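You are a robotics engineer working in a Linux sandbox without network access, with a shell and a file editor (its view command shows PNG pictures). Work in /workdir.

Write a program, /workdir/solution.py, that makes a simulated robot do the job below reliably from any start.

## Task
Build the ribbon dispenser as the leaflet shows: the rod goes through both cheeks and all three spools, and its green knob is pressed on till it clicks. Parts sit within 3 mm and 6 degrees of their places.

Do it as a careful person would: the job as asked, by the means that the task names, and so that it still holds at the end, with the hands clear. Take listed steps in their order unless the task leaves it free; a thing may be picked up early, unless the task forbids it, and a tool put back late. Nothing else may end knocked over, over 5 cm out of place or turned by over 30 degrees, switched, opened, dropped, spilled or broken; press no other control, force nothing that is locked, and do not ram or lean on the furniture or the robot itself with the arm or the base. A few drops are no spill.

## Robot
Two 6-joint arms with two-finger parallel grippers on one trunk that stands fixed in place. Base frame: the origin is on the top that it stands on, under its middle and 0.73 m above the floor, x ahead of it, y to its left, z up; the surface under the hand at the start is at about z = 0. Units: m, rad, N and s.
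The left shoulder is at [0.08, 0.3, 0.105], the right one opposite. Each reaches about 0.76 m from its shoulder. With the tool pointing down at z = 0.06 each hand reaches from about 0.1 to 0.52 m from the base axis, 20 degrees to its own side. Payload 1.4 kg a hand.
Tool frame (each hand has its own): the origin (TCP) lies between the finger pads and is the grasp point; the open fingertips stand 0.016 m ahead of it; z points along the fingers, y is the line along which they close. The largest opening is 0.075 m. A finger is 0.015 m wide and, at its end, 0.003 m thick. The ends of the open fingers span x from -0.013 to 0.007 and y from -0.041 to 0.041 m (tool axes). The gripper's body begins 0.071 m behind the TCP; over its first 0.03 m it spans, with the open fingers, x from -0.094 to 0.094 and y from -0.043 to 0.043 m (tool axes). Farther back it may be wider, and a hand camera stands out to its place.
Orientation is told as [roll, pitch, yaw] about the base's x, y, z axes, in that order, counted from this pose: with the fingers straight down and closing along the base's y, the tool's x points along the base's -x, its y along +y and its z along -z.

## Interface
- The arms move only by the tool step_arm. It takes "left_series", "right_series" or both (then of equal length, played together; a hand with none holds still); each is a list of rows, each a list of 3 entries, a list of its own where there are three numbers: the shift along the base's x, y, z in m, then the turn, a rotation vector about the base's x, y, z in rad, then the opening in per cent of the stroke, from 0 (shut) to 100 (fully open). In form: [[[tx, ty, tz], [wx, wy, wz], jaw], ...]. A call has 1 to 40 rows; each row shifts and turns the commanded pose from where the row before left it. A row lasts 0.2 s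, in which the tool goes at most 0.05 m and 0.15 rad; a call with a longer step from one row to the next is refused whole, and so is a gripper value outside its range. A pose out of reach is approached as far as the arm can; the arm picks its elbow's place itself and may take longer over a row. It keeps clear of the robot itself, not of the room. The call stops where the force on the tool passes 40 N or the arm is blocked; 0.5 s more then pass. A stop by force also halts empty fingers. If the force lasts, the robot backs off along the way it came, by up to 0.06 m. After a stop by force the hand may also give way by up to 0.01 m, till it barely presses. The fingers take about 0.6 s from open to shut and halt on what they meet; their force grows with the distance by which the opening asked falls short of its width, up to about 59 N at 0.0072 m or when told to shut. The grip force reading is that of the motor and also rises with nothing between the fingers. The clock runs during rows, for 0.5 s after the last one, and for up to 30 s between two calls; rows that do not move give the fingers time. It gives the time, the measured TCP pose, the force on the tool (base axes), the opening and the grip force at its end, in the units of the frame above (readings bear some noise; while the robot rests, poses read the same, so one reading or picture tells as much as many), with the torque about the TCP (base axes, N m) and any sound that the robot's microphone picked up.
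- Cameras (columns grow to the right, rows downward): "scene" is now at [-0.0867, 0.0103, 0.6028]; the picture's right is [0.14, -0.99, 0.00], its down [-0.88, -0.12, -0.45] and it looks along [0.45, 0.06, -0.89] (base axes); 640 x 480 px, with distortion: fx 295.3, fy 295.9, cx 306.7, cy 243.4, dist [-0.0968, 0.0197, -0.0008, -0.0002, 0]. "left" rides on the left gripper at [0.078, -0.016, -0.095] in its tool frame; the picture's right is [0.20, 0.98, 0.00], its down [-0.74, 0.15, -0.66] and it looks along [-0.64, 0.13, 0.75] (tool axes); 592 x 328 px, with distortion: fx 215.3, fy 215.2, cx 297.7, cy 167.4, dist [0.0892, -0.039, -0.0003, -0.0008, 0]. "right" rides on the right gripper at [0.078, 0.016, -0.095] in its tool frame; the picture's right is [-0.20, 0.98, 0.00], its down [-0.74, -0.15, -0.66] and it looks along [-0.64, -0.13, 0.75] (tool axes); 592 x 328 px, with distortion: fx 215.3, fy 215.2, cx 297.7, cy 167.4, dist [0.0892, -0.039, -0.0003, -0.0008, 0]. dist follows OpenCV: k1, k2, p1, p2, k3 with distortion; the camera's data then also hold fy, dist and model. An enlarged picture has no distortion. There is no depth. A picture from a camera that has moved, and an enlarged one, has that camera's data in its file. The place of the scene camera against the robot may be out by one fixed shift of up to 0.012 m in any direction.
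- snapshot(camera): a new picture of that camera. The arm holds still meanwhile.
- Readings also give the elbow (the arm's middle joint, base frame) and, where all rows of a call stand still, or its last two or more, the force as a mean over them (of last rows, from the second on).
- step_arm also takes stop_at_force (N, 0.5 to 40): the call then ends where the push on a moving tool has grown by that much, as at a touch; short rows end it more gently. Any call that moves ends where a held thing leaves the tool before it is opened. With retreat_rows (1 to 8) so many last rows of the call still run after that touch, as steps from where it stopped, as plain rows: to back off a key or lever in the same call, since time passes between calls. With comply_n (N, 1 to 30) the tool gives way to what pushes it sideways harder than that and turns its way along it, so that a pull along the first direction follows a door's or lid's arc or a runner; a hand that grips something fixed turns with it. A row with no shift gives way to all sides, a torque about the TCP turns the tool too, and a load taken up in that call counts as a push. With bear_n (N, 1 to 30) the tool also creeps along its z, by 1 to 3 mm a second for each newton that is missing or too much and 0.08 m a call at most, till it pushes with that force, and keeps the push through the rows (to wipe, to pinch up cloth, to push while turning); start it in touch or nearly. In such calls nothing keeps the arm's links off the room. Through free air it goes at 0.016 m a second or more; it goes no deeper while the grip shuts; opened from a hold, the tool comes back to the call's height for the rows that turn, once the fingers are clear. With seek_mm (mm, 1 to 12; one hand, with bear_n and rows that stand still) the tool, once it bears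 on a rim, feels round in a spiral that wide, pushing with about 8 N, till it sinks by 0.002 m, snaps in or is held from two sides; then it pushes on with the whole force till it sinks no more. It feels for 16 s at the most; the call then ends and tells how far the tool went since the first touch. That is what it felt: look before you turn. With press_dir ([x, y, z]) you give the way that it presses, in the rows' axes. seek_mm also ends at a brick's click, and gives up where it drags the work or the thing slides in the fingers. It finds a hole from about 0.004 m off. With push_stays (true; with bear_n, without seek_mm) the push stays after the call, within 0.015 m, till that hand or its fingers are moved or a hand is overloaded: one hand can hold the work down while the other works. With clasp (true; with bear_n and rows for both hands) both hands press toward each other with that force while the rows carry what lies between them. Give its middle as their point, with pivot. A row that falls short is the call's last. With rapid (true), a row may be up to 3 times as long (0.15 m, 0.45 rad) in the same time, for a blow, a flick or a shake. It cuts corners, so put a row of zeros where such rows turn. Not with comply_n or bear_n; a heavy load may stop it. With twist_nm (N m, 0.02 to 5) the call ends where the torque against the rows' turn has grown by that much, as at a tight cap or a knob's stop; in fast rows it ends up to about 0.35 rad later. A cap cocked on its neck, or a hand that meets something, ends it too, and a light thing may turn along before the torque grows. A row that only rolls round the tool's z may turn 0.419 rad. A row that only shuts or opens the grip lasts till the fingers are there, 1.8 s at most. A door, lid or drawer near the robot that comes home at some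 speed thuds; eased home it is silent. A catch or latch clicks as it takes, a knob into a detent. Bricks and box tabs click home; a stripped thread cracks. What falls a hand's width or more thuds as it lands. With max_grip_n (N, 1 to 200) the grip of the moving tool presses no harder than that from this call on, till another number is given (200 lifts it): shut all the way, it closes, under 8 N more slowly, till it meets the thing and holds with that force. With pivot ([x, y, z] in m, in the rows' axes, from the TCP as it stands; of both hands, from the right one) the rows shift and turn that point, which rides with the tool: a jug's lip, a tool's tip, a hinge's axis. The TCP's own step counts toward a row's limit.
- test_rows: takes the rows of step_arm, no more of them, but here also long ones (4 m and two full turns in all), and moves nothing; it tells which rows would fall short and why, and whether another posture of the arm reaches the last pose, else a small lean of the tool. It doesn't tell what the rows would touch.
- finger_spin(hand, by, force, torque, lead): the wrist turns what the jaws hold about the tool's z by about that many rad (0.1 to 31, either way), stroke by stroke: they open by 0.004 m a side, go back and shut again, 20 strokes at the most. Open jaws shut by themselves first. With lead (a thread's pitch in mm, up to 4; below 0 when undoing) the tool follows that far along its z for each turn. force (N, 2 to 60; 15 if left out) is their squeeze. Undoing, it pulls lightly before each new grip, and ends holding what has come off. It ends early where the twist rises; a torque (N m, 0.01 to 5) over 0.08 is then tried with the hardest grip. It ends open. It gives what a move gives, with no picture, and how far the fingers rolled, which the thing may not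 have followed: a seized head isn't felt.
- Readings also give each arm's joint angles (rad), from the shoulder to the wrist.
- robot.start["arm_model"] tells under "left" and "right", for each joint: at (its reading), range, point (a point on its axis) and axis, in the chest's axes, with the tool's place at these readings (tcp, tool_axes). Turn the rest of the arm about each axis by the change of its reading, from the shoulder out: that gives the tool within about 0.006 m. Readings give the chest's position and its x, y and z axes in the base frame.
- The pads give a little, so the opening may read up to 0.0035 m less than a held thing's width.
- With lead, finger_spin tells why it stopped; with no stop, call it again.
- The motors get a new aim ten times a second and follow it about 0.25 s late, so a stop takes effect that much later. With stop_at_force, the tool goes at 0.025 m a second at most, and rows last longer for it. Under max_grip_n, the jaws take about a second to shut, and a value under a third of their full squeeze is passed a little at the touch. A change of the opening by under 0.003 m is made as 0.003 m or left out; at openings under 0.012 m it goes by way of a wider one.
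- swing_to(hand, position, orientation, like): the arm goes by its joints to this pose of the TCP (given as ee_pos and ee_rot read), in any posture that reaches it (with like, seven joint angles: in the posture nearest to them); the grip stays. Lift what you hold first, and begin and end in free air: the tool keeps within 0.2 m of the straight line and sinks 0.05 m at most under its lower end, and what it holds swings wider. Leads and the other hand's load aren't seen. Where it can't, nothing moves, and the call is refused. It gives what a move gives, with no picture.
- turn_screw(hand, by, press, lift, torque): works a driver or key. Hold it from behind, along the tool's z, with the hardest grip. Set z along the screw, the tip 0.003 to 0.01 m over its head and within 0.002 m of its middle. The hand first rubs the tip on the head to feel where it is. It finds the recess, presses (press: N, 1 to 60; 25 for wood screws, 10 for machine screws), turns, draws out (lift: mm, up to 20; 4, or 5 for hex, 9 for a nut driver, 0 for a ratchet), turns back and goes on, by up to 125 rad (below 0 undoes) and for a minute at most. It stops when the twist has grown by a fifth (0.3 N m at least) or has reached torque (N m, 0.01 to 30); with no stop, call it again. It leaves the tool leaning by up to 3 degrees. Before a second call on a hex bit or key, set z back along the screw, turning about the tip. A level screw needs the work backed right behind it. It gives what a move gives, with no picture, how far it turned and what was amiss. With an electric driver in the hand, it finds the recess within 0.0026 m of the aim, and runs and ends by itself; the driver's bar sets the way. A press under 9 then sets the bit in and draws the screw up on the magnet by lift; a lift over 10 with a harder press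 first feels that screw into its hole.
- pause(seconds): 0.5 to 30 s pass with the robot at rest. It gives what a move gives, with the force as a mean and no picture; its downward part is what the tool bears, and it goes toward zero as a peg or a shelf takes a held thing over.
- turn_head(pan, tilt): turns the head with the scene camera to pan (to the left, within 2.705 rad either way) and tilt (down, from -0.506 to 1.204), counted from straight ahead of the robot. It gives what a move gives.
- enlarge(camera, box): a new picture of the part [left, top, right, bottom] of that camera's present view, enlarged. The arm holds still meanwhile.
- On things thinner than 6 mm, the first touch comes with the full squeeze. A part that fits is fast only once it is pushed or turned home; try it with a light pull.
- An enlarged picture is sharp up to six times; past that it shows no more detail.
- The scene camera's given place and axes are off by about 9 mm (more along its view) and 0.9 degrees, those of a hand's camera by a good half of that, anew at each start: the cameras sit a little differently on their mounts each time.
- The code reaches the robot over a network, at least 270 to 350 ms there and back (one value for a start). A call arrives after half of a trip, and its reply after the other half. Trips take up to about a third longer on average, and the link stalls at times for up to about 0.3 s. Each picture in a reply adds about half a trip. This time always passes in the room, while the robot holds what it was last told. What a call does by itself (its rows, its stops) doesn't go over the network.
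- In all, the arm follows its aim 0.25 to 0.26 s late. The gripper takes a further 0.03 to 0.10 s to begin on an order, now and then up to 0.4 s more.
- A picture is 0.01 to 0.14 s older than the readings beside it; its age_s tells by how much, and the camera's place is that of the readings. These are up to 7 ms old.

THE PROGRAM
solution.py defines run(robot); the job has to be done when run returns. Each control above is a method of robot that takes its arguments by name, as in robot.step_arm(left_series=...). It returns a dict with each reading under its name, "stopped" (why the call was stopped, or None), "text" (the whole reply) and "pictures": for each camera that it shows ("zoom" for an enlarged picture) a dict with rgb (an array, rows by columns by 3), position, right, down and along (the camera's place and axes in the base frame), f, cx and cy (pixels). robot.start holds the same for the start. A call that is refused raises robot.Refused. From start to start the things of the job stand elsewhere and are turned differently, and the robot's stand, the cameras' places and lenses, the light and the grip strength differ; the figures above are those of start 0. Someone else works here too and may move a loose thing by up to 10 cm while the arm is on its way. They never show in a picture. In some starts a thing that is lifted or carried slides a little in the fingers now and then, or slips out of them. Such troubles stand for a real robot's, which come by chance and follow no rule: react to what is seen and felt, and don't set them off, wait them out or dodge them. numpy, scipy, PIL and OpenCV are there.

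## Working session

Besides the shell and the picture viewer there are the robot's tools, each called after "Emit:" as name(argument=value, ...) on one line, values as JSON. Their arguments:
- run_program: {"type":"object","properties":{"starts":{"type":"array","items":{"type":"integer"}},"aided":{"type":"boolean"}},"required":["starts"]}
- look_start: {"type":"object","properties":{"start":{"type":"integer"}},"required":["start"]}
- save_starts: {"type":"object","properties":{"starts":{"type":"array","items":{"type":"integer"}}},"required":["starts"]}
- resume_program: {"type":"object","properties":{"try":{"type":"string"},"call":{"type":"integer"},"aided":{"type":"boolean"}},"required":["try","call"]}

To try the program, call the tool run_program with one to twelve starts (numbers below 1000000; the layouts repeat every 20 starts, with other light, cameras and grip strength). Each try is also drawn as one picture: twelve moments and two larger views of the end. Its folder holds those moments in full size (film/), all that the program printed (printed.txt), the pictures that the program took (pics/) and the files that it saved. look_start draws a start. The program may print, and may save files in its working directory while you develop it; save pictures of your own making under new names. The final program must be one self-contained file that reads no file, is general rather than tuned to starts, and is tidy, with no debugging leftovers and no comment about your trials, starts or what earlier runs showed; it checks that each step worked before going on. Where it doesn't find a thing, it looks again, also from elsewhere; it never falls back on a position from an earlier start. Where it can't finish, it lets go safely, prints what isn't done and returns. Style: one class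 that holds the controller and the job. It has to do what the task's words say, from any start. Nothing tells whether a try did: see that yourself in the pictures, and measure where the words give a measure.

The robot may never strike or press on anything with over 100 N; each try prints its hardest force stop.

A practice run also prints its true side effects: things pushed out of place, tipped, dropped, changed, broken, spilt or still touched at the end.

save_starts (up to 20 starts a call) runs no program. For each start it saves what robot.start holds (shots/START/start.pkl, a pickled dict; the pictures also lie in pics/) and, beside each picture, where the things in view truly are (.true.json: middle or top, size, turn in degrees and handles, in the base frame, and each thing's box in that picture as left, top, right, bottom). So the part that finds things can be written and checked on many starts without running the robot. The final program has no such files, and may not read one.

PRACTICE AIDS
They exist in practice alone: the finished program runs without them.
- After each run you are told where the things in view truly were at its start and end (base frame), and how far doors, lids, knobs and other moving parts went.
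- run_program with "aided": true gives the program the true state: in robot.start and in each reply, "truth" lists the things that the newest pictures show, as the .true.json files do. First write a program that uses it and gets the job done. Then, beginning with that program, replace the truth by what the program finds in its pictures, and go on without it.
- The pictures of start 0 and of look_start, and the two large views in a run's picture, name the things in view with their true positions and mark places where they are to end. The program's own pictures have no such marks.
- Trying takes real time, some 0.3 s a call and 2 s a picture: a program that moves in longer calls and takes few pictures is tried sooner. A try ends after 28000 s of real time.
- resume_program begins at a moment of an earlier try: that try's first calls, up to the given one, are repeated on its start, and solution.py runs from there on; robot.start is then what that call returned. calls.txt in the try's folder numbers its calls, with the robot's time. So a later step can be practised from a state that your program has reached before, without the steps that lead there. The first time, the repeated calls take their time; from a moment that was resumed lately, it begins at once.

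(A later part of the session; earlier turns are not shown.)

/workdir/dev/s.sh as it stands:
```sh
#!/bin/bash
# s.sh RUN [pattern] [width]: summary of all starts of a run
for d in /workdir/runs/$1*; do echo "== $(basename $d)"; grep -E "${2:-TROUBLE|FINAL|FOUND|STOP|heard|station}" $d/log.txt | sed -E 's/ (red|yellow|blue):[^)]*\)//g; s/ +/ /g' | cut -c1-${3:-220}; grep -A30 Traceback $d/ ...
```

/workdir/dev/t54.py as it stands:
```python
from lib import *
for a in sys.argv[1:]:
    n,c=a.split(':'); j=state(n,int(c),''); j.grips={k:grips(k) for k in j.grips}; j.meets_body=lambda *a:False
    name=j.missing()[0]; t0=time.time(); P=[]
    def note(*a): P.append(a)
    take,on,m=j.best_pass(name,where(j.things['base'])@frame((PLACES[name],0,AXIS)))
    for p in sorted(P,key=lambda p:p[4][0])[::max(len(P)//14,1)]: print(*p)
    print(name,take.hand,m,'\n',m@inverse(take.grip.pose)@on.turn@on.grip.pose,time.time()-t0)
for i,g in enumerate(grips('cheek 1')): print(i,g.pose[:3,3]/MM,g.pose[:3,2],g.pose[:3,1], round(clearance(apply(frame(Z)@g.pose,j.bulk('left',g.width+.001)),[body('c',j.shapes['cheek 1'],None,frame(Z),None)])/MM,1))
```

```bash
cd /workdir && cat src/c_vision.py
```

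```text
# ---------------------------------------------------------------- pictures

COLOURS = ["other", "wood", "white", "grey", "black", "red", "yellow", "blue", "green", "table"]


def ramp(value, none, full):
    return np.clip((value - none) / (full - none), 0, 1)


def log_colour(rgb):
    """Log brightness, redness and blueness."""
    level = np.log(rgb.astype(np.float32) + 8)
    return np.stack([level[..., 1], level[..., 0] - level[..., 1], level[..., 2] - level[..., 1]], -1)


def table_colour(rgb, before=None):
    """The green table's colour in this picture; all other colours are judged against it."""
    tone = log_colour(cv2.resize(rgb, None, fx=0.25, fy=0.25, interpolation=cv2.INTER_AREA)).reshape(-1, 3)
    if before is None:
        table = (tone[:, 1] < -0.05) & (tone[:, 2] < -0.03) & (tone[:, 0] > 4.2)
    else:
        table = (np.abs(tone[:, 1:] - before[1:]).max(1) < 0.09) & (tone[:, 0] > 4.0)
    if table.mean() < 0.06:
        return np.array([5.1, -0.17, -0.2]) if before is None else before
    return np.median(tone[table], 0)


def likeness(tone, rgb):
    """How well each pixel fits each of COLOURS, from 0 to 1. The glossy green knob looks dark under a hand."""
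    light, red, blue = tone[..., 0], tone[..., 1], tone[..., 2]
    glare = ramp(rgb[..., 0], 246, 252)
    grey = ramp(red, -0.08, 0.02) * ramp(red, 0.45, 0.33) * ramp(blue, -0.15, -0.03) * ramp(blue, 0.5, 0.35)
    black = grey * ramp(light, -0.35, -0.65)
    wood = ramp(red, 0.06, 0.2) * ramp(red, 1.1, 0.85) * np.maximum(ramp(blue, 0.12, 0.0), ramp(light, 0.1, 0.3))
    green = ramp(red + 0.6 * np.clip(blue, -0.4, 0), -0.1, -0.25) * ramp(blue, 0.25, 0.1)
    return np.stack([
        1 - 0.8 * np.maximum(black, 0.7 * wood),
        np.maximum(wood, glare),
        ramp(red, 0.0, 0.08) * ramp(red, 0.6, 0.4) * ramp(blue, -0.2, -0.08) * ramp(light, -1.1, -0.7),
        grey * ramp(light, 0.1, -0.1) * ramp(light, -1.2, -0.9),
        black,
        ramp(red, 0.55, 0.8) * ramp(blue, -0.3, -0.1),
        ramp(red, 0.0, 0.12) * ramp(red, 0.8, 0.6) * ramp(blue, -0.2, -0.45),
        ramp(blue, 0.22, 0.42) * ramp(red, 0.35, 0.2),
        np.maximum(green, 0.4 * ramp(light, -0.35, -0.65) * ramp(red, 0.45, 0.33)),
        ramp(np.abs(red), 0.16, 0.08) * ramp(np.abs(blue), 0.22, 0.12) * ramp(light, -1.2, -0.8)], -1)


def camera_pose(picture):
    axes = np.array([picture["right"], picture["down"], picture["along"]]).T
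    return frame(picture["position"], Rotation.from_matrix(axes).as_matrix())


def lens_matrix(picture):
    return np.array([[picture["f"], 0, picture["cx"]], [0, picture.get("fy", picture["f"]), picture["cy"]], [0, 0, 1]])


def make_view(picture, camera):
    """A picture without lens distortion, ready for measuring; camera is the body that took it."""
    rgb, lens = np.ascontiguousarray(picture["rgb"]), lens_matrix(picture)
    if picture.get("dist") is not None:
        rgb = cv2.undistort(rgb, lens, np.array(picture["dist"], float))
    return SimpleNamespace(rgb=rgb, smooth=cv2.GaussianBlur(rgb.astype(np.float32), (0, 0), 0.6), layers={},
                           table=table_colour(rgb, camera.table), camera=camera, size=np.array(rgb.shape[1::-1]),
                           focal=np.diag(lens)[:2].copy(), centre=lens[:2, 2])


def layer(view, blur):
    """Tone (3 channels) and colour likeness of the smoothed picture."""
    if blur not in view.layers:
        smooth = cv2.GaussianBlur(view.rgb.astype(np.float32), (0, 0), blur)
        tone = (log_colour(smooth) - view.table).astype(np.float32)
        view.layers[blur] = tone, likeness(tone, smooth).astype(np.float32)
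    return view.layers[blur]


def project(view, points):
    local = apply(inverse(where(view.camera)), points)
    return local[..., :2] / np.maximum(local[..., 2:], 1e-3) * view.focal + view.centre


def rays(view, pixels):
    flat = (np.asarray(pixels, float) - view.centre) / view.focal
    return unit(np.concatenate([flat, np.ones(flat.shape[:-1] + (1,))], -1)) @ where(view.camera)[:3, :3].T


def zoom_box(camera, points, margin):
    """The part of a camera's picture that holds these points with a margin round them."""
    size = np.array(camera.picture["rgb"].shape[1::-1])
    local = apply(inverse(where(camera)), points)
    local = np.vstack([local + margin * np.array([a, a, 0]) for a in (1, -1)])
    flat = np.clip(local[:, :2] / np.maximum(local[:, 2:], 0.02), -1.4, 1.4)
    pixels = cv2.projectPoints(np.c_[flat, np.ones(len(flat))], np.zeros(3), np.zeros(3), lens_matrix(camera.picture),
                               np.array(camera.picture["dist"], float))[0].reshape(-1, 2).clip(0, size)
    half = size * np.clip((np.ptp(pixels, axis=0) / size).max(), 1 / 6, 1) / 2
    middle = np.clip((pixels.min(0) + pixels.max(0)) / 2, half, size - half)
    return np.rint(np.r_[middle - half, middle + half]).astype(int).tolist()


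# ---------------------------------------------------------------- fitting shapes to pictures
# A body (part, hand or camera) rides on a parent or stands in the world. Its slack says how far it may be from
# where it is expected, along and about its own axes.

def slack(shift, turn):
    return np.r_[np.broadcast_to(shift, 3) * MM, np.broadcast_to(turn, 3) * DEG] + 1e-7


def attach(thing, parent, pose, play):
    thing.parent, thing.slack = parent, play
    thing.local = thing.expected = pose if parent is None else inverse(where(parent)) @ pose
    return thing


def body(name, shape, parent, pose, play):
    return attach(SimpleNamespace(name=name, shape=shape, seen=0.0, count=0), parent, pose, play)


def where(thing):
    return np.eye(4) if thing is None else where(thing.parent) @ thing.local


def lineage(thing):
    return [] if thing is None else [thing] + lineage(thing.parent)


def rides_on(thing, carrier):
    return any(link is carrier for link in lineage(thing))


def remember(things):
    return [(thing, dict(vars(thing))) for thing in things]


def restore(memory):
    for thing, state in memory:
        vars(thing).update(state)


def corners(thing):
    return apply(where(thing), np.vstack([part.corners for part in thing.shape.solids]))


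def cast(eye, directions, scene, inset=0.0):
    """Distance to the first solid along each ray, that solid's colour, and how far its face there looks up."""
    distance, upward = np.full(len(directions), np.inf), np.ones(len(directions))
    colour = np.zeros(len(directions), int)
    for thing in scene:
        pose, solids = where(thing), thing.shape.solids
        origin, local = apply(inverse(pose), eye), directions @ pose[:3, :3]
        middles = np.array([part.middle for part in solids]) - origin
        passes = (middles @ local.T) ** 2 > ((middles ** 2).sum(1) - [part.radius ** 2 for part in solids])[:, None]
        for k in np.flatnonzero(passes.any(1)):
            near, planes = np.flatnonzero(passes[k]), solids[k].planes
            rate = local[near] @ planes[:, :3].T + 1e-12
            reach = -(planes[:, :3] @ origin + planes[:, 3] + inset) / rate
            face = np.where(rate < 0, reach, -np.inf).argmax(1)
            enter = reach[np.arange(len(near)), face]
            hit = (enter < np.where(rate >= 0, reach, np.inf).min(1)) & (enter > 0) & (enter < distance[near])
            distance[near[hit]] = enter[hit]
            colour[near[hit]] = COLOURS.index(solids[k].colour)
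            upward[near[hit]] = planes[face[hit], :3] @ pose[2, :3]
    return distance, colour, upward


def visible_edges(view, things, scene, margin, most=600, least=1.0):
    """The edge points of things that show in a view, with the colours and shades due on their two sides."""
    camera, found = where(view.camera), []
    eye = camera[:3, 3]
    for owner, thing in enumerate(things):
        pose, edges = where(thing), thing.shape.edges
        sight = edges[:, :3] - apply(inverse(pose), eye)
        edges = edges[(sight * edges[:, 6:9]).sum(1) * (sight * edges[:, 9:]).sum(1) <= 0]
        points = apply(pose, edges[:, :3])
        pixels = project(view, points)
        along = project(view, apply(pose, edges[:, :3] + MM * edges[:, 3:6])) - pixels
        depth = (points - eye) @ camera[:3, 2]
        keep = ((pixels > 3) & (pixels < view.size - 4)).all(1) & (depth > 0.02)
        keep = np.flatnonzero(keep & (np.linalg.norm(along, axis=1) * depth > 0.25 * MM * view.focal[0]))
        keep = keep[np.linspace(0, len(keep) - 1, min(most, len(keep))).astype(int)]
        found.append((points[keep], pixels[keep], unit(along[keep])[:, ::-1] * [1, -1], np.full(len(keep), owner)))
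    found = [np.concatenate(column) for column in zip(*found)]
    clear = cast(eye, unit(found[0] - eye), scene, 0.12 * MM)[0] > np.linalg.norm(found[0] - eye, axis=1)
    points, pixels, normal, owner = (column[clear] for column in found)
    across = normal * margin * (least + (1 - least) * (0.618 * np.arange(len(points)) % 1))[:, None]
    beside = rays(view, np.vstack([pixels - across, pixels + across]))
    _, sides, upward = (values.reshape(2, -1) for values in cast(eye, beside, scene))
    shows = (sides != COLOURS.index("black")).any(0)
    return SimpleNamespace(points=points[shows], pixels=pixels[shows], normal=normal[shows], owner=owner[shows],
                           across=across[shows], sides=sides.T[shows], shading=(upward[1] - upward[0])[shows])


def weighted(edges):
    """Lets edges of a rare direction count for more."""
    edges.weight = ((edges.normal @ edges.normal.T) ** 16).sum(1) ** -0.6
    return edges


def contrast(step):
    return np.sqrt(step[..., 0] ** 2 + 6 * step[..., 1] ** 2 + 3 * step[..., 2] ** 2)


def edge_score(view, pixels, edges, blur):
    """How well the colours and shades on both sides of the edges agree with the picture, for rows of places."""
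    tone, like = layer(view, blur)
    lights, colours, inside = [], 0.0, True
    for sign, own, other in ((-1, *edges.sides.T), (1, *edges.sides.T[::-1])):
        spot = np.rint(pixels + sign * edges.across).astype(np.int32)
        inside = inside & ((spot >= 0) & (spot < view.size)).all(-1)
        index = (spot[..., 1] * view.size[0] + spot[..., 0]) * inside
        lights.append(np.take(tone, 3 * index))
        colours = colours + (np.take(like, index * len(COLOURS) + own) - np.take(like, index * len(COLOURS) + other))
    step = np.clip((lights[1] - lights[0]) / 0.3, -1, 1)
    shades = 0.5 * step * np.clip(edges.shading / 0.3, -1, 1) + 0.3 * np.abs(step)
    score = np.where(edges.sides[:, 0] == edges.sides[:, 1], shades, colours) * inside
    return score @ edges.weight / (edges.weight.sum() + 4)


def search(views, things, scene, mover, spread, gaps=(12, 7, 4), seed=0):
    """Moves one body, with all that rides on it, to where the things' edges fit the views best."""
    random, start, pose = np.random.default_rng(seed), mover.local, where(mover)
    riding, size = rides_on(views[0].camera, mover), 40 + 35 * int((spread > 1e-4).sum())
    twists = random.normal(size=(size, 6)) * spread * np.linspace(0, 1.5, size)[:, None] ** 0.5
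    for gap in gaps:
        before, after = (pose, where(mover)) if riding else (where(mover), pose)
        outlines = [weighted(visible_edges(view, things, scene, gap, 130 + 500 // len(things), 0.25)) for view in views]
        score, trial = np.full(size, -np.inf), twists
        for _ in range(8):
            shifts, turns = trial[:, None, :3], rot(trial[:, 3:])
            new = -0.002 * np.square(trial / spread).sum(1)
            for view, edges in zip(views, outlines):
                points = apply(inverse(before), edges.points)
                moved = (points - shifts) @ turns if riding else points @ turns.transpose(0, 2, 1) + shifts
                new += edge_score(view, project(view, apply(after, moved)), edges, 1 + gap / 16)
            twists, score = np.where((new > score)[:, None], trial, twists), np.maximum(new, score)
            leaders = twists[np.argsort(-score)[random.integers(size // 6, size=size)]]
            trial = twists + random.uniform(0.2, 0.9, (size, 1)) * (leaders - twists) + \
                random.uniform(0.05, 0.7, (size, 1)) * (random.permutation(twists) - random.permutation(twists))
        best = twists[score.argmax()]
        mover.local = start @ frame(best[:3], rot(best[3:]))


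def sample(image, spots):
    spots = spots.astype(np.float32)
    return cv2.remap(image, spots[..., 0], spots[..., 1], cv2.INTER_LINEAR, borderMode=cv2.BORDER_REPLICATE)


def find_edges(view, edges, reach):
    """Looks across each edge point for the real edge: its offset in pixels and how clear it is."""
    if not len(edges.points):
        return np.zeros((2, 0))
    steps = np.arange(-reach - 3, reach + 3.1, 0.5)
    line = edges.pixels[:, None] + steps[:, None] * edges.normal[:, None]
    along = edges.normal[:, None, ::-1] * [1, -1]
    rgb = sum(sample(view.smooth, line + shift * along) for shift in (-3, -1.5, 0, 1.5, 3)) / 5
    tone = log_colour(rgb) - view.table
    like, rows = likeness(tone, rgb), np.arange(len(rgb))
    fit = like[rows, :-12, edges.sides[:, 0]] * like[rows, 12:, edges.sides[:, 1]]
    level = (rgb[:, 2:-10] + rgb[:, 10:-2]) / 2 + 8
    slope = (rgb[:, 8:-4] - rgb[:, 4:-8]) / level
    slope = np.stack([slope[..., 1], slope[..., 0] - slope[..., 1], slope[..., 2] - slope[..., 1]], -1)
    same = (edges.sides[:, 0] == edges.sides[:, 1])[:, None]
    strength = contrast(slope)
    clear = fit * ramp(strength, np.where(same, 0.025, 0.06), np.where(same, 0.14, 0.35))
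    middle = strength[:, 1:-1]
    peak = (middle >= strength[:, :-2]) & (middle > strength[:, 2:])
    offsets = steps[7:-7]
    merit = peak * clear[:, 1:-1] * middle ** 0.5 * np.exp(-0.5 * (offsets / (0.6 * reach)) ** 2)
    k = merit.argmax(1)
    low, top, high = strength[rows, k], strength[rows, k + 1], strength[rows, k + 2]
    fraction = np.clip((high - low) / np.maximum(2 * (2 * top - low - high), 1e-6), -0.5, 0.5)
    return offsets[k] + 0.5 * fraction, (peak * clear[:, 1:-1])[rows, k]


def edges_met(offsets, clearness):
    return ramp(clearness, 0.05, 0.4) * (np.abs(offsets) < 1.3)


def refine(views, things, scene, reaches=(6, 4, 2.5), free=None):
    """Fits the free bodies (else the things, cameras and their carriers) to the views; notes how much was seen."""
    free = free or [link for end in things + [view.camera for view in views] for link in lineage(end)]
    bodies = {b.name: b for b in free}
    slot = {name: slice(6 * i, 6 * i + 6) for i, name in enumerate(bodies)}
    spread = np.concatenate([b.slack for b in bodies.values()])
    for reach in reaches:
        measures = []
        for index, view in enumerate(views):
            eye, axes = where(view.camera)[:3, 3], where(view.camera)[:3, :3]
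            edges = visible_edges(view, things, scene, 3)
            local = (edges.points - eye) @ axes
            pull = edges.normal * view.focal / local[:, 2:]
            pull = np.c_[pull, -(pull * local[:, :2]).sum(1) / local[:, 2]] @ axes.T
            row = np.zeros((len(local), len(spread)))
            for name, b in bodies.items():
                sign = np.array([float(rides_on(thing, b)) - rides_on(view.camera, b) for thing in things])
                own = sign[edges.owner, None] * pull @ where(b)[:3, :3]
                row[:, slot[name]] = np.c_[own, np.cross(apply(inverse(where(b)), edges.points), own)]
            measures.append((row * spread, *find_edges(view, edges, reach), edges.owner, np.full(len(row), index)))
        rows, offsets, weights, owners, sources = (np.concatenate(column) for column in zip(*measures))
        drift = np.concatenate([twist_to(frame(), inverse(b.expected) @ b.local) for b in bodies.values()]) / spread
        step = np.zeros(len(spread))
        for scale in np.linspace(reach / 2, max(0.7, reach / 5), 6):
            weight = 0.3 * weights / (1 + ((offsets - rows @ step) / scale) ** 2) ** 2
            firmness = rows.T @ (rows * weight[:, None]) + np.eye(len(spread))
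            step = np.linalg.solve(firmness, rows.T @ (weight * offsets) - drift)
        for name, b in bodies.items():
            twist = (step * spread)[slot[name]]
            b.local = b.local @ frame(twist[:3], rot(twist[3:]))
    found = edges_met(offsets - rows @ step, weights)
    for owner, thing in enumerate(things):
        parts = [found[(owners == owner) & (sources == index)] for index in range(len(views))]
        thing.count = found[owners == owner].sum()
        thing.seen = thing.count / max((owners == owner).sum(), 10)
        thing.seen_by = {view.camera.name: (part.sum(), len(part)) for view, part in zip(views, parts)}


def share_seen(*things):
    """How much the last fit found of what should have shown of these things; what is all but hidden passes."""
    found, due = np.sum([counts for thing in things for counts in thing.seen_by.values()], 0)
    return (found + 8) / max(due, 1)


def lock_on(views, things, scene, mover, spreads, shifts=()):
    """Fits one body to the views from where it is, after searches and after shifts, till a fit is sure."""
    free = [mover] + [thing for thing in things if thing.parent is not None and thing is not mover]
    start, fits = remember([mover, *things]), []
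    tries = [(spread, np.zeros(3)) for spread in (None, *spreads)] + [(None, shift) for shift in shifts]
    for seed, (spread, shift) in enumerate(tries):
        restore(start)
        mover.local = mover.local @ frame(shift @ where(mover)[:3, :3])
        if spread is not None:
            search(views, things, scene, mover, spread, seed=seed)
        refine(views, things, scene, free=free)
        stray = np.abs(twist_to(frame(), inverse(mover.expected) @ mover.local) / mover.slack)[mover.slack > MM].max(initial=0)
        merit = sum(thing.count for thing in things) / (1 + 0.3 * ramp(stray, 1.5, 3.5))
        fits.append((merit, max(thing.seen for thing in things), remember([mover, *things])))
        fits.sort(key=lambda fit: -fit[0])
        if seed and fits[0][1] > 0.7 and (seed > 1 or fits[1][0] > 0.95 * fits[0][0]):
            break
    note("   lock", mover.name, [int(fit[0]) for fit in fits])
    restore(fits[0][2])
```

```bash
cd /workdir && cat dev/lib.py; cat dev/r_a.py dev/r_drop.py dev/r_b.py; cat dev/build.py; dev/s.sh 035 'CHECKPOINT|TROUBLE|FOUND|DROP' 160 | awk '/start110|start115/{p=1} /start1(0|13|17|19|2)/{p=0} p' | head -50
```

```text
import pickle,sys,time,glob,json,os
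sys.path.insert(0,'/workdir/dev')
exec(compile(''.join(open(f).read() for f in sorted(glob.glob('/workdir/src/*.py')))+open('/workdir/dev/hooks.py').read(),'all','exec'))
from mont import mont
from picmap import rundir,picfile
def pic(n,call):
    f=picfile(n,call)
    return dict(json.load(open(f[:-3]+'json')),rgb=cv2.imread(f)[:,:,::-1].copy(),call=call)
class Replay:
    def __init__(s,n,call): s.n,s.call=n,call
    def enlarge(s,camera,box=None):
        s.call+=1; p=pic(s.n,s.call-1); return dict(pictures={'zoom':p,camera:p})
    snapshot=enlarge
def state(n,call,kind='look'): return load_state(f'{rundir(n)}/state/{kind}{call:03d}.pkl',Replay(n,call+(kind=='')))
def trace(n):
    f=open(rundir(n)+'/trace.pkl','rb'); out=[]
    while f.peek(1): out.append(pickle.load(f))
    return out
MOST_SETBACKS = 6


def run(robot):
    dev_work(DispenserBuilder(dev_start(robot)))
MOST_SETBACKS = 8


def run(robot):
    job = DispenserBuilder(dev_start(robot))
    k = int(robot.start["pictures"]["scene"]["f"] * 10) + int(robot.start["pictures"]["left"]["cx"] * 10)
    names = [["cheek 1", "cheek 2", "red", "cheek 1", "cheek 2", "yellow", "blue"][k % 7], ["rod", "knob"][k // 7 % 2]]
    note("DROPS", names)
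    drop_once(job, names)
    dev_work(job)
def run(robot):
    job = resumed(robot, "024_start21", 150)
    job.build()
    job.park(*HANDS)
    job.look(["scene"], job.things["base"])
"""build.py [tail.py]: development build (with hooks); build.py final: the clean file."""
import glob,sys,re,dis,builtins,ast
src=''.join(open(f).read() for f in sorted(glob.glob('/workdir/src/*.py')))
if sys.argv[1:]==['final']:
    src=re.sub(r'(?m)^ *(note|checkpoint)\(.*\n','',src)
else:
    src+=open('/workdir/dev/hooks.py').read()+'\n\n'+open(sys.argv[1]).read()
code=compile(src,'s','exec'); g={}; exec(code,g)
def walk(c):
    for i in dis.get_instructions(c):
        if i.opname=='LOAD_GLOBAL': assert i.argval in g or hasattr(builtins,i.argval),('undefined',i.argval,c.co_name)
    for k in c.co_consts:
        if hasattr(k,'co_code'): walk(k)
walk(code)
import inspect
tree=ast.parse(src); cls=g['DispenserBuilder']
stored={n.attr for n in ast.walk(tree) if isinstance(n,ast.Attribute) and isinstance(n.ctx,ast.Store)}
for n in ast.walk(tree):
    if isinstance(n,ast.Attribute) and getattr(n.value,'id','')=='self': assert n.attr in stored or hasattr(cls,n.attr),('no attr',n.attr)
    if isinstance(n,ast.Call) and not any(isinstance(a,ast.Starred) for a in n.args) and all(k.arg for k in n.keywords):
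        f,extra=None,0
        if isinstance(n.func,ast.Name) and inspect.isfunction(g.get(n.func.id)): f=g[n.func.id]
        if isinstance(n.func,ast.Attribute) and getattr(n.func.value,'id','') in('self','job') and hasattr(cls,n.func.attr): f,extra=getattr(cls,n.func.attr),1
        if f:
            try: inspect.signature(f).bind(*[0]*(len(n.args)+extra),**{k.arg:0 for k in n.keywords})
            except TypeError as e: raise SystemExit(f'bad call line {n.lineno}: {ast.unparse(n)} {e}')
open('/workdir/solution.py','w').write(src); print(src.count('\n'),'lines')
== 035_start110
[0 0] DROPS ['cheek 1', 'knob']
[37 53] CHECKPOINT cheek 1
[48 78] DROP cheek 1 10
[49 84] TROUBLE RuntimeError('the cheek 1 has left the hand') 
[49 84] CHECKPOINT trouble
[61 91] FOUND cheek 1 scene 0.78 None [154.69 140.82 6.53] [-1. -0.03 0.05] (-1.9 -0.1 2.1 y-27.0)
[62 91] CHECKPOINT cheek 1
[71 122] TROUBLE RuntimeError('the left hand did not get to its place') 
[71 122] CHECKPOINT trouble
[81 135] CHECKPOINT cheek 1
[183 192] TROUBLE RuntimeError('the right hand did not get to its place') 
[183 192] CHECKPOINT trouble
[193 204] CHECKPOINT cheek 1
[213 233] TROUBLE RuntimeError('the right hand did not get to its place') 
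[213 233] CHECKPOINT trouble
[223 244] CHECKPOINT cheek 1
[283 329] TROUBLE RuntimeError('the fingers missed the cheek 1') 
[283 329] CHECKPOINT trouble
[293 339] CHECKPOINT cheek 1
[303 365] TROUBLE RuntimeError('the fingers missed the cheek 1') 
[303 365] CHECKPOINT trouble
[313 375] CHECKPOINT cheek 1
[322 400] TROUBLE RuntimeError('the fingers missed the cheek 1') 
[322 400] CHECKPOINT trouble
[332 409] CHECKPOINT cheek 1
[424 495] TROUBLE RuntimeError('the fingers missed the cheek 1') 
[424 495] CHECKPOINT trouble
== 035_start115
[0 0] DROPS ['cheek 2', 'knob']
[55 85] CHECKPOINT cheek 1
[88 154] CHECKPOINT cheek 2
[99 179] DROP cheek 2 4
[100 184] TROUBLE RuntimeError('the cheek 2 has left the hand') 
[100 184] CHECKPOINT trouble
[113 194] FOUND cheek 2 scene 0.7 None [282.14 310.16 4.24] [-1. 0.01 -0. ] (-2.0 -0.1 0.3 y31.1)
[114 194] CHECKPOINT cheek 2
[194 262] TROUBLE RuntimeError('the fingers missed the cheek 2') 
[194 262] CHECKPOINT trouble
[204 271] CHECKPOINT cheek 2
[223 298] TROUBLE RuntimeError('the fingers missed the cheek 2') 
[223 298] CHECKPOINT trouble
[233 306] CHECKPOINT cheek 2
[255 335] TROUBLE RuntimeError('the left hand did not get to its place') 
[255 335] CHECKPOINT trouble
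[256 336] TROUBLE in put_back: the cheek 2 has left the hand
[270 344] FOUND cheek 2 scene 0.69 None [254.45 343.99 4.28] [-1. 0.01 -0. ] (-1.9 0.3 0.3 y7.1)
[271 344] CHECKPOINT cheek 2
[328 452] TROUBLE RuntimeError('the fingers missed the cheek 2') 
[328 452] CHECKPOINT trouble
```

```bash
cd /workdir && export OMP_NUM_THREADS=1 && (timeout 500 python3 dev/t53.py 35.101:0 35.107:0 35.106:1 35.100:2 > my/t53.txt 2>&1 &) ; timeout 500 python3 dev/t54.py 35.110:62 35.115:114; cat my/t53.txt
```

```text
   pass left 15 0 [ 3.45  2.76  0.51 30.89  0.53  0.13]
   pass left 15 1 [ 2.86  2.76  0.4  30.3   0.54  0.24]
   pass left 15 2 [ 2.85  2.76  0.51 30.09  0.5   0.35]
   pass left 15 3 [ 2.66  2.76  0.46 29.15  0.43  0.45]
   pass left 15 4 [ 2.66  2.76  0.5  28.32  0.39  0.54]
   pass left 15 5 [ 3.29  2.76  0.75 26.77  0.33  0.6 ]
   pass left 15 6 [110.57   2.76   2.38  30.63  -1.     0.31]
   pass left 15 7 [ 7.71  2.76  1.88 30.9   0.3  -0.05]
   pass left 15 8 [ 5.75  2.76  2.12 24.41  0.46  0.49]
   pass left 15 9 [ 6.41  2.76  2.5  25.38  0.4   0.6 ]
   pass left 15 0 [ 2.46  2.76  0.51 30.89  0.44  0.54]
   pass left 15 1 [ 2.71  2.76  0.4  30.3   0.39  0.45]
   pass left 15 2 [ 3.31  2.76  0.51 30.09  0.37  0.35]
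   pass left 15 3 [ 3.43  2.76  0.46 28.45  0.39  0.24]
   pass left 15 4 [ 3.8   2.76  0.5  27.25  0.34  0.23]
   pass left 15 5 [ 5.    2.76  0.75 26.53  0.26  0.17]
   pass left 15 6 [ 5.58  2.76  2.38 30.63  0.58  0.65]
   pass left 15 7 [ 4.65  2.76  1.88 30.49  0.54  0.63]
   pass left 15 8 [110.21   2.76   2.12  25.41  -1.55   0.27]
   pass left 15 9 [110.74   2.76   2.5   26.75  -1.     0.34]
   pass left 17 0 [ 2.17  0.99  0.51 16.68  0.41  0.07]
   pass left 17 1 [ 1.56  0.99  0.4  12.14  0.44  0.3 ]
   pass left 17 2 [ 1.41  0.99  0.51 12.68  0.54  0.31]
   pass left 17 3 [ 1.35  0.99  0.46 11.63  0.45  0.42]
   pass left 17 4 [ 1.31  0.99  0.5  13.04  0.38  0.49]
   pass left 17 5 [ 1.49  0.99  0.75 14.    0.56  0.38]
   pass left 17 6 [109.18   0.99   2.38  17.38  -1.     0.18]
   pass left 17 7 [ 6.79  0.99  1.88 24.19  0.21 -0.12]
   pass left 17 8 [4.87 0.99 2.12 9.51 0.42 0.49]
   pass left 17 9 [ 5.06  0.99  2.5  11.46  0.53  0.49]
   pass left 17 0 [ 1.46  0.99  0.51 12.41  0.37  0.49]
   pass left 17 1 [ 1.37  0.99  0.4  13.98  0.58  0.18]
   pass left 17 2 [ 1.94  0.99  0.51 13.13  0.58  0.1 ]
   pass left 17 3 [ 2.19  0.99  0.46 11.7   0.4   0.2 ]
   pass left 17 4 [ 2.59  0.99  0.5  12.38  0.34  0.17]
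   pass left 17 5 [105.44   0.99   0.75  12.06   0.11   0.03]
   pass left 17 6 [ 4.1   0.99  2.38 17.38  0.49  0.59]
   pass left 17 7 [ 3.6   0.99  1.88 13.48  0.49  0.49]
   pass left 17 8 [109.     0.99   2.12  12.91  -1.     0.17]
   pass left 17 9 [109.18   0.99   2.5   18.67  -1.     0.27]
   pass left 19 0 [2.78 1.27 0.51 5.35 0.51 0.3 ]
   pass left 19 1 [2.36 1.27 0.4  5.14 0.47 0.4 ]
   pass left 19 2 [2.88 1.27 0.51 3.13 0.39 0.49]
   pass left 19 6 [6.31 1.27 2.38 7.68 0.54 0.24]
   pass left 19 7 [5.06 1.27 1.88 7.86 0.4  0.45]
   pass left 19 5 [2.79 1.27 0.75 4.11 0.53 0.49]
   pass left 19 8 [5.82 1.27 2.12 6.28 0.47 0.35]
   pass left 19 9 [6.84 1.27 2.5  7.67 0.49 0.19]
   pass left 20 6 [5.19 1.42 2.38 7.59 0.6  0.65]
   pass left 20 7 [4.63 1.42 1.88 4.31 0.67 0.65]
   pass left 23 6 [5.19 1.42 2.38 7.59 0.6  0.65]
   pass left 23 7 [4.63 1.42 1.88 4.31 0.67 0.65]
   pass left 24 5 [2.79 1.27 0.75 4.11 0.53 0.49]
   pass left 24 8 [5.82 1.27 2.12 6.28 0.47 0.35]
   pass left 24 9 [6.84 1.27 2.5  7.67 0.49 0.19]
   pass left 24 0 [2.78 1.27 0.51 5.35 0.51 0.3 ]
   pass left 24 1 [2.36 1.27 0.4  5.14 0.47 0.4 ]
   pass left 24 2 [2.88 1.27 0.51 3.13 0.39 0.49]
   pass left 24 6 [6.31 1.27 2.38 7.68 0.54 0.24]
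   pass left 24 7 [5.06 1.27 1.88 7.86 0.4  0.45]
   pass left 25 6 [7.57 2.44 2.38 7.68 0.59 0.2 ]
   pass left 25 7 [6.34 2.44 1.88 6.34 0.44 0.42]
   pass left 25 9 [8.44 2.44 2.5  5.36 0.41 0.23]
   pass left 26 0 [2.42 2.16 0.51 4.9  0.48 0.75]
   pass left 26 6 [5.63 2.16 2.38 7.68 0.59 0.75]
   pass left 26 7 [4.73 2.16 1.88 6.91 0.6  0.75]
   pass left 26 8 [6.84 2.16 2.12 3.76 0.31 0.66]
   pass left 26 9 [7.69 2.16 2.5  6.63 0.22 0.72]
   pass left 29 8 [6.84 2.16 2.12 3.76 0.31 0.66]
   pass left 29 9 [7.69 2.16 2.5  6.63 0.22 0.72]
   pass left 29 0 [2.42 2.16 0.51 4.9  0.48 0.75]
   pass left 29 6 [5.63 2.16 2.38 7.68 0.59 0.75]
   pass left 29 7 [4.73 2.16 1.88 6.91 0.6  0.75]
   pass left 30 9 [8.44 2.44 2.5  5.36 0.41 0.23]
   pass left 30 6 [7.57 2.44 2.38 7.68 0.59 0.2 ]
   pass left 30 7 [6.34 2.44 1.88 6.34 0.44 0.42]
   pass right 15 0 [ 4.64  4.46  0.75 30.89  0.44  0.54]
   pass right 15 1 [ 4.83  4.46  0.61 30.3   0.39  0.45]
   pass right 15 2 [ 4.03  4.46  0.02 30.09  0.37  0.35]
   pass right 15 3 [ 4.72  4.46  0.25 29.15  0.39  0.24]
   pass right 15 4 [ 5.5   4.46  0.5  28.32  0.34  0.23]
   pass right 15 5 [ 6.69  4.46  0.75 26.77  0.26  0.17]
   pass right 15 6 [ 7.85  4.46  2.66 30.63  0.58  0.65]
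   pass right 15 7 [ 6.75  4.46  2.08 30.9   0.54  0.63]
   pass right 15 8 [112.15   4.46   2.25  24.41  -1.55   0.27]
   pass right 15 9 [112.87   4.46   2.72  25.38  -1.     0.34]
   pass right 15 0 [ 5.63  4.46  0.75 30.89  0.53  0.13]
   pass right 15 1 [ 4.98  4.46  0.61 30.3   0.54  0.24]
   pass right 15 2 [ 3.56  4.46  0.02 30.09  0.5   0.35]
   pass right 15 3 [ 3.95  4.46  0.25 28.45  0.43  0.45]
   pass right 15 4 [ 4.35  4.46  0.5  27.25  0.39  0.54]
   pass right 15 5 [ 4.98  4.46  0.75 26.53  0.33  0.6 ]
   pass right 15 6 [112.84   4.46   2.66  30.63  -1.     0.31]
   pass right 15 7 [ 9.81  4.46  2.08 30.49  0.3  -0.05]
   pass right 15 8 [ 7.69  4.46  2.25 25.41  0.46  0.49]
   pass right 15 9 [ 8.55  4.46  2.72 26.75  0.4   0.6 ]
   pass right 17 0 [2.21 0.65 0.75 7.89 0.37 0.49]
   pass right 17 1 [2.18 0.65 0.61 8.58 0.58 0.18]
   pass right 17 2 [1.34 0.65 0.02 7.8  0.58 0.1 ]
   pass right 17 3 [2.1  0.65 0.25 6.81 0.4  0.2 ]
   pass right 17 4 [2.82 0.65 0.5  8.08 0.34 0.17]
   pass right 17 5 [105.82   0.65   0.75   6.66   0.11   0.03]
   pass right 17 6 [ 4.34  0.65  2.66 17.38  0.49  0.59]
   pass right 17 7 [4.39 0.65 2.08 8.08 0.49 0.49]
   pass right 17 8 [109.52   0.65   2.25   8.38  -1.     0.17]
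   pass right 17 9 [109.29   0.65   2.72  16.01  -1.     0.27]
   pass right 17 0 [ 2.32  0.65  0.75 15.87  0.41  0.07]
   pass right 17 1 [2.36 0.65 0.61 6.75 0.44 0.3 ]
   pass right 17 2 [0.68 0.65 0.02 8.33 0.54 0.31]
   pass right 17 3 [1.32 0.65 0.25 6.23 0.45 0.42]
   pass right 17 4 [1.65 0.65 0.5  7.93 0.38 0.49]
   pass right 17 5 [1.88 0.65 0.75 8.6  0.56 0.38]
   pass right 17 6 [109.42   0.65   2.66  17.38  -1.     0.18]
   pass right 17 7 [ 6.86  0.65  2.08 24.11  0.21 -0.12]
   pass right 17 8 [5.   0.65 2.25 7.89 0.42 0.49]
   pass right 17 9 [5.63 0.65 2.72 8.04 0.53 0.49]
   pass right 19 0 [4.59 1.89 0.75 5.35 0.37 0.23]
   pass right 19 1 [5.94 1.89 0.61 5.14 0.22 0.03]
   pass right 19 2 [106.7    1.89   0.02   3.13  -1.37   0.27]
   pass right 19 6 [6.93 1.89 2.66 7.68 0.51 0.45]
   pass right 19 7 [6.31 1.89 2.08 7.86 0.4  0.38]
   pass right 19 5 [4.32 1.89 0.75 4.11 0.54 0.19]
   pass right 19 8 [6.53 1.89 2.25 6.28 0.54 0.35]
   pass right 19 9 [7.07 1.89 2.72 7.67 0.45 0.49]
   pass right 24 5 [4.32 1.89 0.75 4.11 0.54 0.19]
   pass right 24 8 [6.53 1.89 2.25 6.28 0.54 0.35]
   pass right 24 9 [7.07 1.89 2.72 7.67 0.45 0.49]
   pass right 24 0 [4.59 1.89 0.75 5.35 0.37 0.23]
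   pass right 24 1 [5.94 1.89 0.61 5.14 0.22 0.03]
   pass right 24 2 [106.7    1.89   0.02   3.13  -1.37   0.27]
   pass right 24 6 [6.93 1.89 2.66 7.68 0.51 0.45]
   pass right 24 7 [6.31 1.89 2.08 7.86 0.4  0.38]
cheek 1 right [[-0.78  0.62  0.09  0.29]
 [ 0.58  0.65  0.49  0.  ]
 [ 0.25  0.43 -0.87  0.17]
 [ 0.    0.    0.    1.  ]] 
 [[ 0.62  0.25  0.74  0.25]
 [ 0.65 -0.69 -0.31  0.03]
 [ 0.43  0.68 -0.59  0.19]
 [ 0.    0.    0.    1.  ]] 1.459885835647583
   pass left 15 0 [ 2.15  0.57  0.95 30.89  0.53  0.13]
   pass left 15 1 [ 1.24  0.57  0.68 30.3   0.54  0.24]
   pass left 15 2 [-0.3   0.57  0.03 30.09  0.49  0.35]
   pass left 15 3 [ 0.06  0.57  0.25 29.15  0.42  0.45]
   pass left 15 4 [ 0.47  0.57  0.5  28.32  0.39  0.54]
   pass left 15 5 [ 1.1   0.57  0.75 26.77  0.32  0.6 ]
   pass left 15 6 [108.98   0.57   2.67  30.63  -1.     0.31]
   pass left 15 7 [ 5.9   0.57  2.07 30.9   0.3  -0.05]
   pass left 15 8 [ 3.79  0.57  2.24 24.41  0.46  0.49]
   pass left 15 9 [ 4.68  0.57  2.73 25.38  0.4   0.6 ]
   pass left 15 0 [ 1.16  0.57  0.95 30.89  0.44  0.54]
   pass left 15 1 [ 1.1   0.57  0.68 30.3   0.39  0.45]
   pass left 15 2 [ 0.17  0.57  0.03 30.09  0.37  0.35]
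   pass left 15 3 [ 0.83  0.57  0.25 28.45  0.39  0.24]
   pass left 15 4 [ 1.62  0.57  0.5  27.25  0.34  0.23]
   pass left 15 5 [ 2.81  0.57  0.75 26.53  0.26  0.17]
   pass left 15 6 [ 3.98  0.57  2.67 30.63  0.58  0.65]
   pass left 15 7 [ 2.85  0.57  2.07 30.49  0.54  0.63]
   pass left 15 8 [108.24   0.57   2.24  25.41  -1.55   0.27]
   pass left 15 9 [109.     0.57   2.73  26.75  -1.     0.34]
   pass left 16 0 [ 4.63  3.48  0.95 30.46  0.44  0.34]
   pass left 16 1 [ 4.15  3.48  0.68 29.87  0.35  0.46]
   pass left 16 2 [ 3.15  3.48  0.03 29.66  0.33  0.4 ]
   pass left 16 3 [ 3.43  3.48  0.25 29.15  0.32  0.48]
   pass left 16 4 [ 4.    3.48  0.5  27.9   0.31  0.47]
   pass left 16 5 [ 4.4   3.48  0.75 26.77  0.28  0.57]
   pass left 16 6 [111.35   3.48   2.67  30.06  -1.32   0.49]
   pass left 16 7 [ 8.67  3.48  2.07 30.46  0.26  0.07]
   pass left 16 8 [ 7.76  3.48  2.24 23.99  0.2   0.67]
   pass left 16 9 [ 8.77  3.48  2.73 24.97  0.26  0.49]
   pass left 16 0 [ 4.6   3.48  0.95 30.46  0.33  0.53]
   pass left 16 1 [ 4.24  3.48  0.68 29.87  0.33  0.48]
   pass left 16 2 [ 3.15  3.48  0.03 29.66  0.33  0.4 ]
   pass left 16 3 [ 3.85  3.48  0.25 28.02  0.33  0.32]
   pass left 16 4 [ 4.64  3.48  0.5  26.83  0.33  0.22]
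   pass left 16 5 [ 5.44  3.48  0.75 26.11  0.33  0.12]
   pass left 16 6 [ 6.56  3.48  2.67 31.57  0.58  0.75]
   pass left 16 7 [ 5.81  3.48  2.07 30.06  0.42  0.72]
   pass left 16 8 [110.56   3.48   2.24  24.99  -1.34   0.47]
   pass left 16 9 [111.44   3.48   2.73  26.32  -1.08   0.5 ]
   pass left 18 0 [ 1.22  1.51  0.95 27.5   0.52  0.75]
   pass left 18 1 [ 0.72  1.51  0.68 26.36  0.5   0.75]
   pass left 18 2 [-0.34  1.51  0.03 25.8   0.42  0.75]
   pass left 18 3 [-0.14  1.51  0.25 25.28  0.5   0.75]
   pass left 18 4 [ 0.27  1.51  0.5  24.08  0.56  0.75]
   pass left 18 5 [ 0.87  1.51  0.75 23.36  0.49  0.75]
   pass left 18 6 [ 4.64  1.51  2.67 23.85  0.54  0.75]
   pass left 18 7 [ 3.7   1.51  2.07 26.98  0.43  0.75]
   pass left 18 8 [ 3.72  1.51  2.24 22.37  0.69  0.75]
   pass left 18 9 [ 4.7   1.51  2.73 21.31  0.66  0.75]
   pass left 18 0 [ 2.52  1.51  0.95 26.57  0.28  0.69]
   pass left 18 1 [ 2.08  1.51  0.68 26.    0.3   0.59]
   pass left 18 2 [ 1.02  1.51  0.03 25.8   0.32  0.47]
   pass left 18 3 [ 1.73  1.51  0.25 24.23  0.25  0.54]
   pass left 18 4 [ 2.85  1.51  0.5  23.09  0.16  0.6 ]
   pass left 18 5 [103.9    1.51   0.75  22.4    0.08   0.72]
   pass left 18 6 [ 5.22  1.51  2.67 26.53  0.38  0.72]
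   pass left 18 7 [ 4.63  1.51  2.07 26.18  0.35  0.56]
   pass left 18 8 [ 6.91  1.51  2.24 22.37  0.21  0.26]
   pass left 18 9 [ 8.22  1.51  2.73 22.21  0.15  0.32]
   pass left 19 0 [3.6  1.21 0.95 5.35 0.51 0.3 ]
   pass left 19 1 [2.87 1.21 0.68 5.14 0.47 0.4 ]
   pass left 19 2 [1.86 1.21 0.03 3.13 0.39 0.49]
   pass left 19 6 [6.83 1.21 2.67 7.68 0.54 0.24]
   pass left 19 7 [5.38 1.21 2.07 7.86 0.4  0.45]
   pass left 19 5 [2.73 1.21 0.75 4.11 0.53 0.49]
   pass left 19 8 [5.98 1.21 2.24 6.28 0.47 0.35]
   pass left 19 9 [7.23 1.21 2.73 7.67 0.48 0.19]
   pass left 20 6 [5.41 1.04 2.67 7.59 0.6  0.65]
   pass left 20 7 [4.64 1.04 2.07 4.31 0.67 0.65]
   pass left 23 6 [5.41 1.04 2.67 7.59 0.6  0.65]
   pass left 23 7 [4.64 1.04 2.07 4.31 0.67 0.65]
   pass left 24 5 [2.73 1.21 0.75 4.11 0.53 0.49]
   pass left 24 8 [5.98 1.21 2.24 6.28 0.47 0.35]
   pass left 24 9 [7.23 1.21 2.73 7.67 0.48 0.19]
   pass left 24 0 [3.6  1.21 0.95 5.35 0.51 0.3 ]
   pass left 24 1 [2.87 1.21 0.68 5.14 0.47 0.4 ]
   pass left 24 2 [1.86 1.21 0.03 3.13 0.39 0.49]
   pass left 24 6 [6.83 1.21 2.67 7.68 0.54 0.24]
   pass left 24 7 [5.38 1.21 2.07 7.86 0.4  0.45]
   pass left 25 6 [7.62 1.89 2.67 7.68 0.59 0.2 ]
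   pass left 25 7 [6.18 1.89 2.07 6.34 0.44 0.42]
   pass left 25 9 [8.35 1.89 2.73 5.36 0.4  0.23]
   pass left 26 0 [3.26 2.12 0.95 4.9  0.48 0.75]
   pass left 26 6 [6.18 2.12 2.67 7.68 0.59 0.75]
   pass left 26 7 [5.07 2.12 2.07 6.91 0.6  0.75]
   pass left 26 8 [7.03 2.12 2.24 3.76 0.31 0.66]
   pass left 26 9 [8.11 2.12 2.73 6.63 0.22 0.72]
   pass left 29 8 [7.03 2.12 2.24 3.76 0.31 0.66]
   pass left 29 9 [8.11 2.12 2.73 6.63 0.22 0.72]
   pass left 29 0 [3.26 2.12 0.95 4.9  0.48 0.75]
   pass left 29 6 [6.18 2.12 2.67 7.68 0.59 0.75]
   pass left 29 7 [5.07 2.12 2.07 6.91 0.6  0.75]
   pass left 30 9 [8.35 1.89 2.73 5.36 0.4  0.23]
   pass left 30 6 [7.62 1.89 2.67 7.68 0.59 0.2 ]
   pass left 30 7 [6.18 1.89 2.07 6.34 0.44 0.42]
cheek 2 left [[-0.11  0.98  0.13  0.29]
 [ 0.63  0.17 -0.75  0.  ]
 [-0.77  0.   -0.64  0.17]
 [ 0.    0.    0.    1.  ]] 
 [[-0.98 -0.07 -0.16  0.3 ]
 [-0.17  0.42  0.89 -0.06]
 [ 0.    0.91 -0.42  0.18]
 [ 0.    0.    0.    1.  ]] 1.2161219120025635
0 [-0.   -1.79 15.85] [-0.   -0.34 -0.94] [-1.  0.  0.] 0.5
1 [-0.   -2.43 15.48] [-0.   -0.17 -0.98] [-1.  0.  0.] 0.5
2 [-0. -3. 15.] [ 0.  0. -1.] [-1.  0.  0.] 0.5
3 [-0.   -3.48 14.43] [ 0.    0.17 -0.98] [-1.  0.  0.] 0.5
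4 [-0.   -3.85 13.79] [ 0.    0.34 -0.94] [-1.  0.  0.] 0.5
5 [-0.  -4.1 13.1] [ 0.    0.5  -0.87] [-1.  0.  0.] 0.5
6 [ 0.    0.74 14.18] [-0.   -0.82 -0.57] [-1.  0.  0.] 0.5
7 [-0.   -0.74 14.18] [-0.   -0.57 -0.82] [-1.  0.  0.] 0.5
8 [-0.   -4.24 10.  ] [ 0.    0.71 -0.71] [-1.  0.  0.] 0.5
9 [-0.  -4.1  8.9] [ 0.    0.87 -0.5 ] [-1.  0.  0.] 0.5
10 [  0.    -8.49 -18.11] [-0.   -0.98  0.21] [-1.  0.  0.] 0.5
11 [  0.    -8.49 -21.9 ] [-0.   -0.64  0.77] [-1.  0.  0.] 0.5
12 [ -0.     9.73 -23.97] [0.   0.98 0.21] [-1.  0.  0.] 0.5
13 [ -0.    13.08 -25.76] [0.   0.64 0.77] [-1.  0.  0.] 0.5
14 [  0.   3. -31.] [0. 0. 1.] [-1.  0.  0.] 0.5
15 [ 13.2   0.  -42.5] [-1.  0. -0.] [0. 1. 0.] 0.5
16 [ 10.35   0.   -46.65] [-0.94  0.    0.34] [0. 1. 0.] 0.5
17 [ 14.95   0.   -37.15] [-0.91  0.   -0.42] [0. 1. 0.] 0.5
18 [-14.74   0.   -43.27] [0.91 0.   0.42] [0. 1. 0.] 0.5
19 [13.2   5.8  -7.21] [-1. -0. -0.] [ 0.    0.71 -0.71] -0.3
20 [-13.2    7.21  -5.8 ] [ 1. -0. -0.] [ 0.    0.71 -0.71] -0.0
21 [13.2 -1.  -9.2] [-1. -0. -0.] [ 0.  0. -1.] 0.5
22 [-13.2   1.   -9.2] [ 1. -0. -0.] [ 0.  0. -1.] 0.5
23 [13.2  -7.21 -5.8 ] [-1. -0.  0.] [ 0.   -0.71 -0.71] -0.0
24 [-13.2   -5.8   -7.21] [ 1. -0.  0.] [ 0.   -0.71 -0.71] -0.3
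25 [14.86  9.07 -3.95] [-0.91 -0.3  -0.3 ] [ 0.    0.71 -0.71] -0.3
26 [-14.86   3.95  -9.07] [0.91 0.3  0.3 ] [ 0.    0.71 -0.71] -0.4
27 [14.86  3.62 -9.2 ] [-0.91 -0.42 -0.  ] [ 0.  0. -1.] 0.5
28 [-14.86  -3.62  -9.2 ] [0.91 0.42 0.  ] [ 0.  0. -1.] 0.5
29 [14.86 -3.95 -9.07] [-0.91 -0.3   0.3 ] [ 0.   -0.71 -0.71] -0.4
30 [-14.86  -9.07  -3.95] [ 0.91  0.3  -0.3 ] [ 0.   -0.71 -0.71] -0.3
== 35.101 0 89 cheek 2
```

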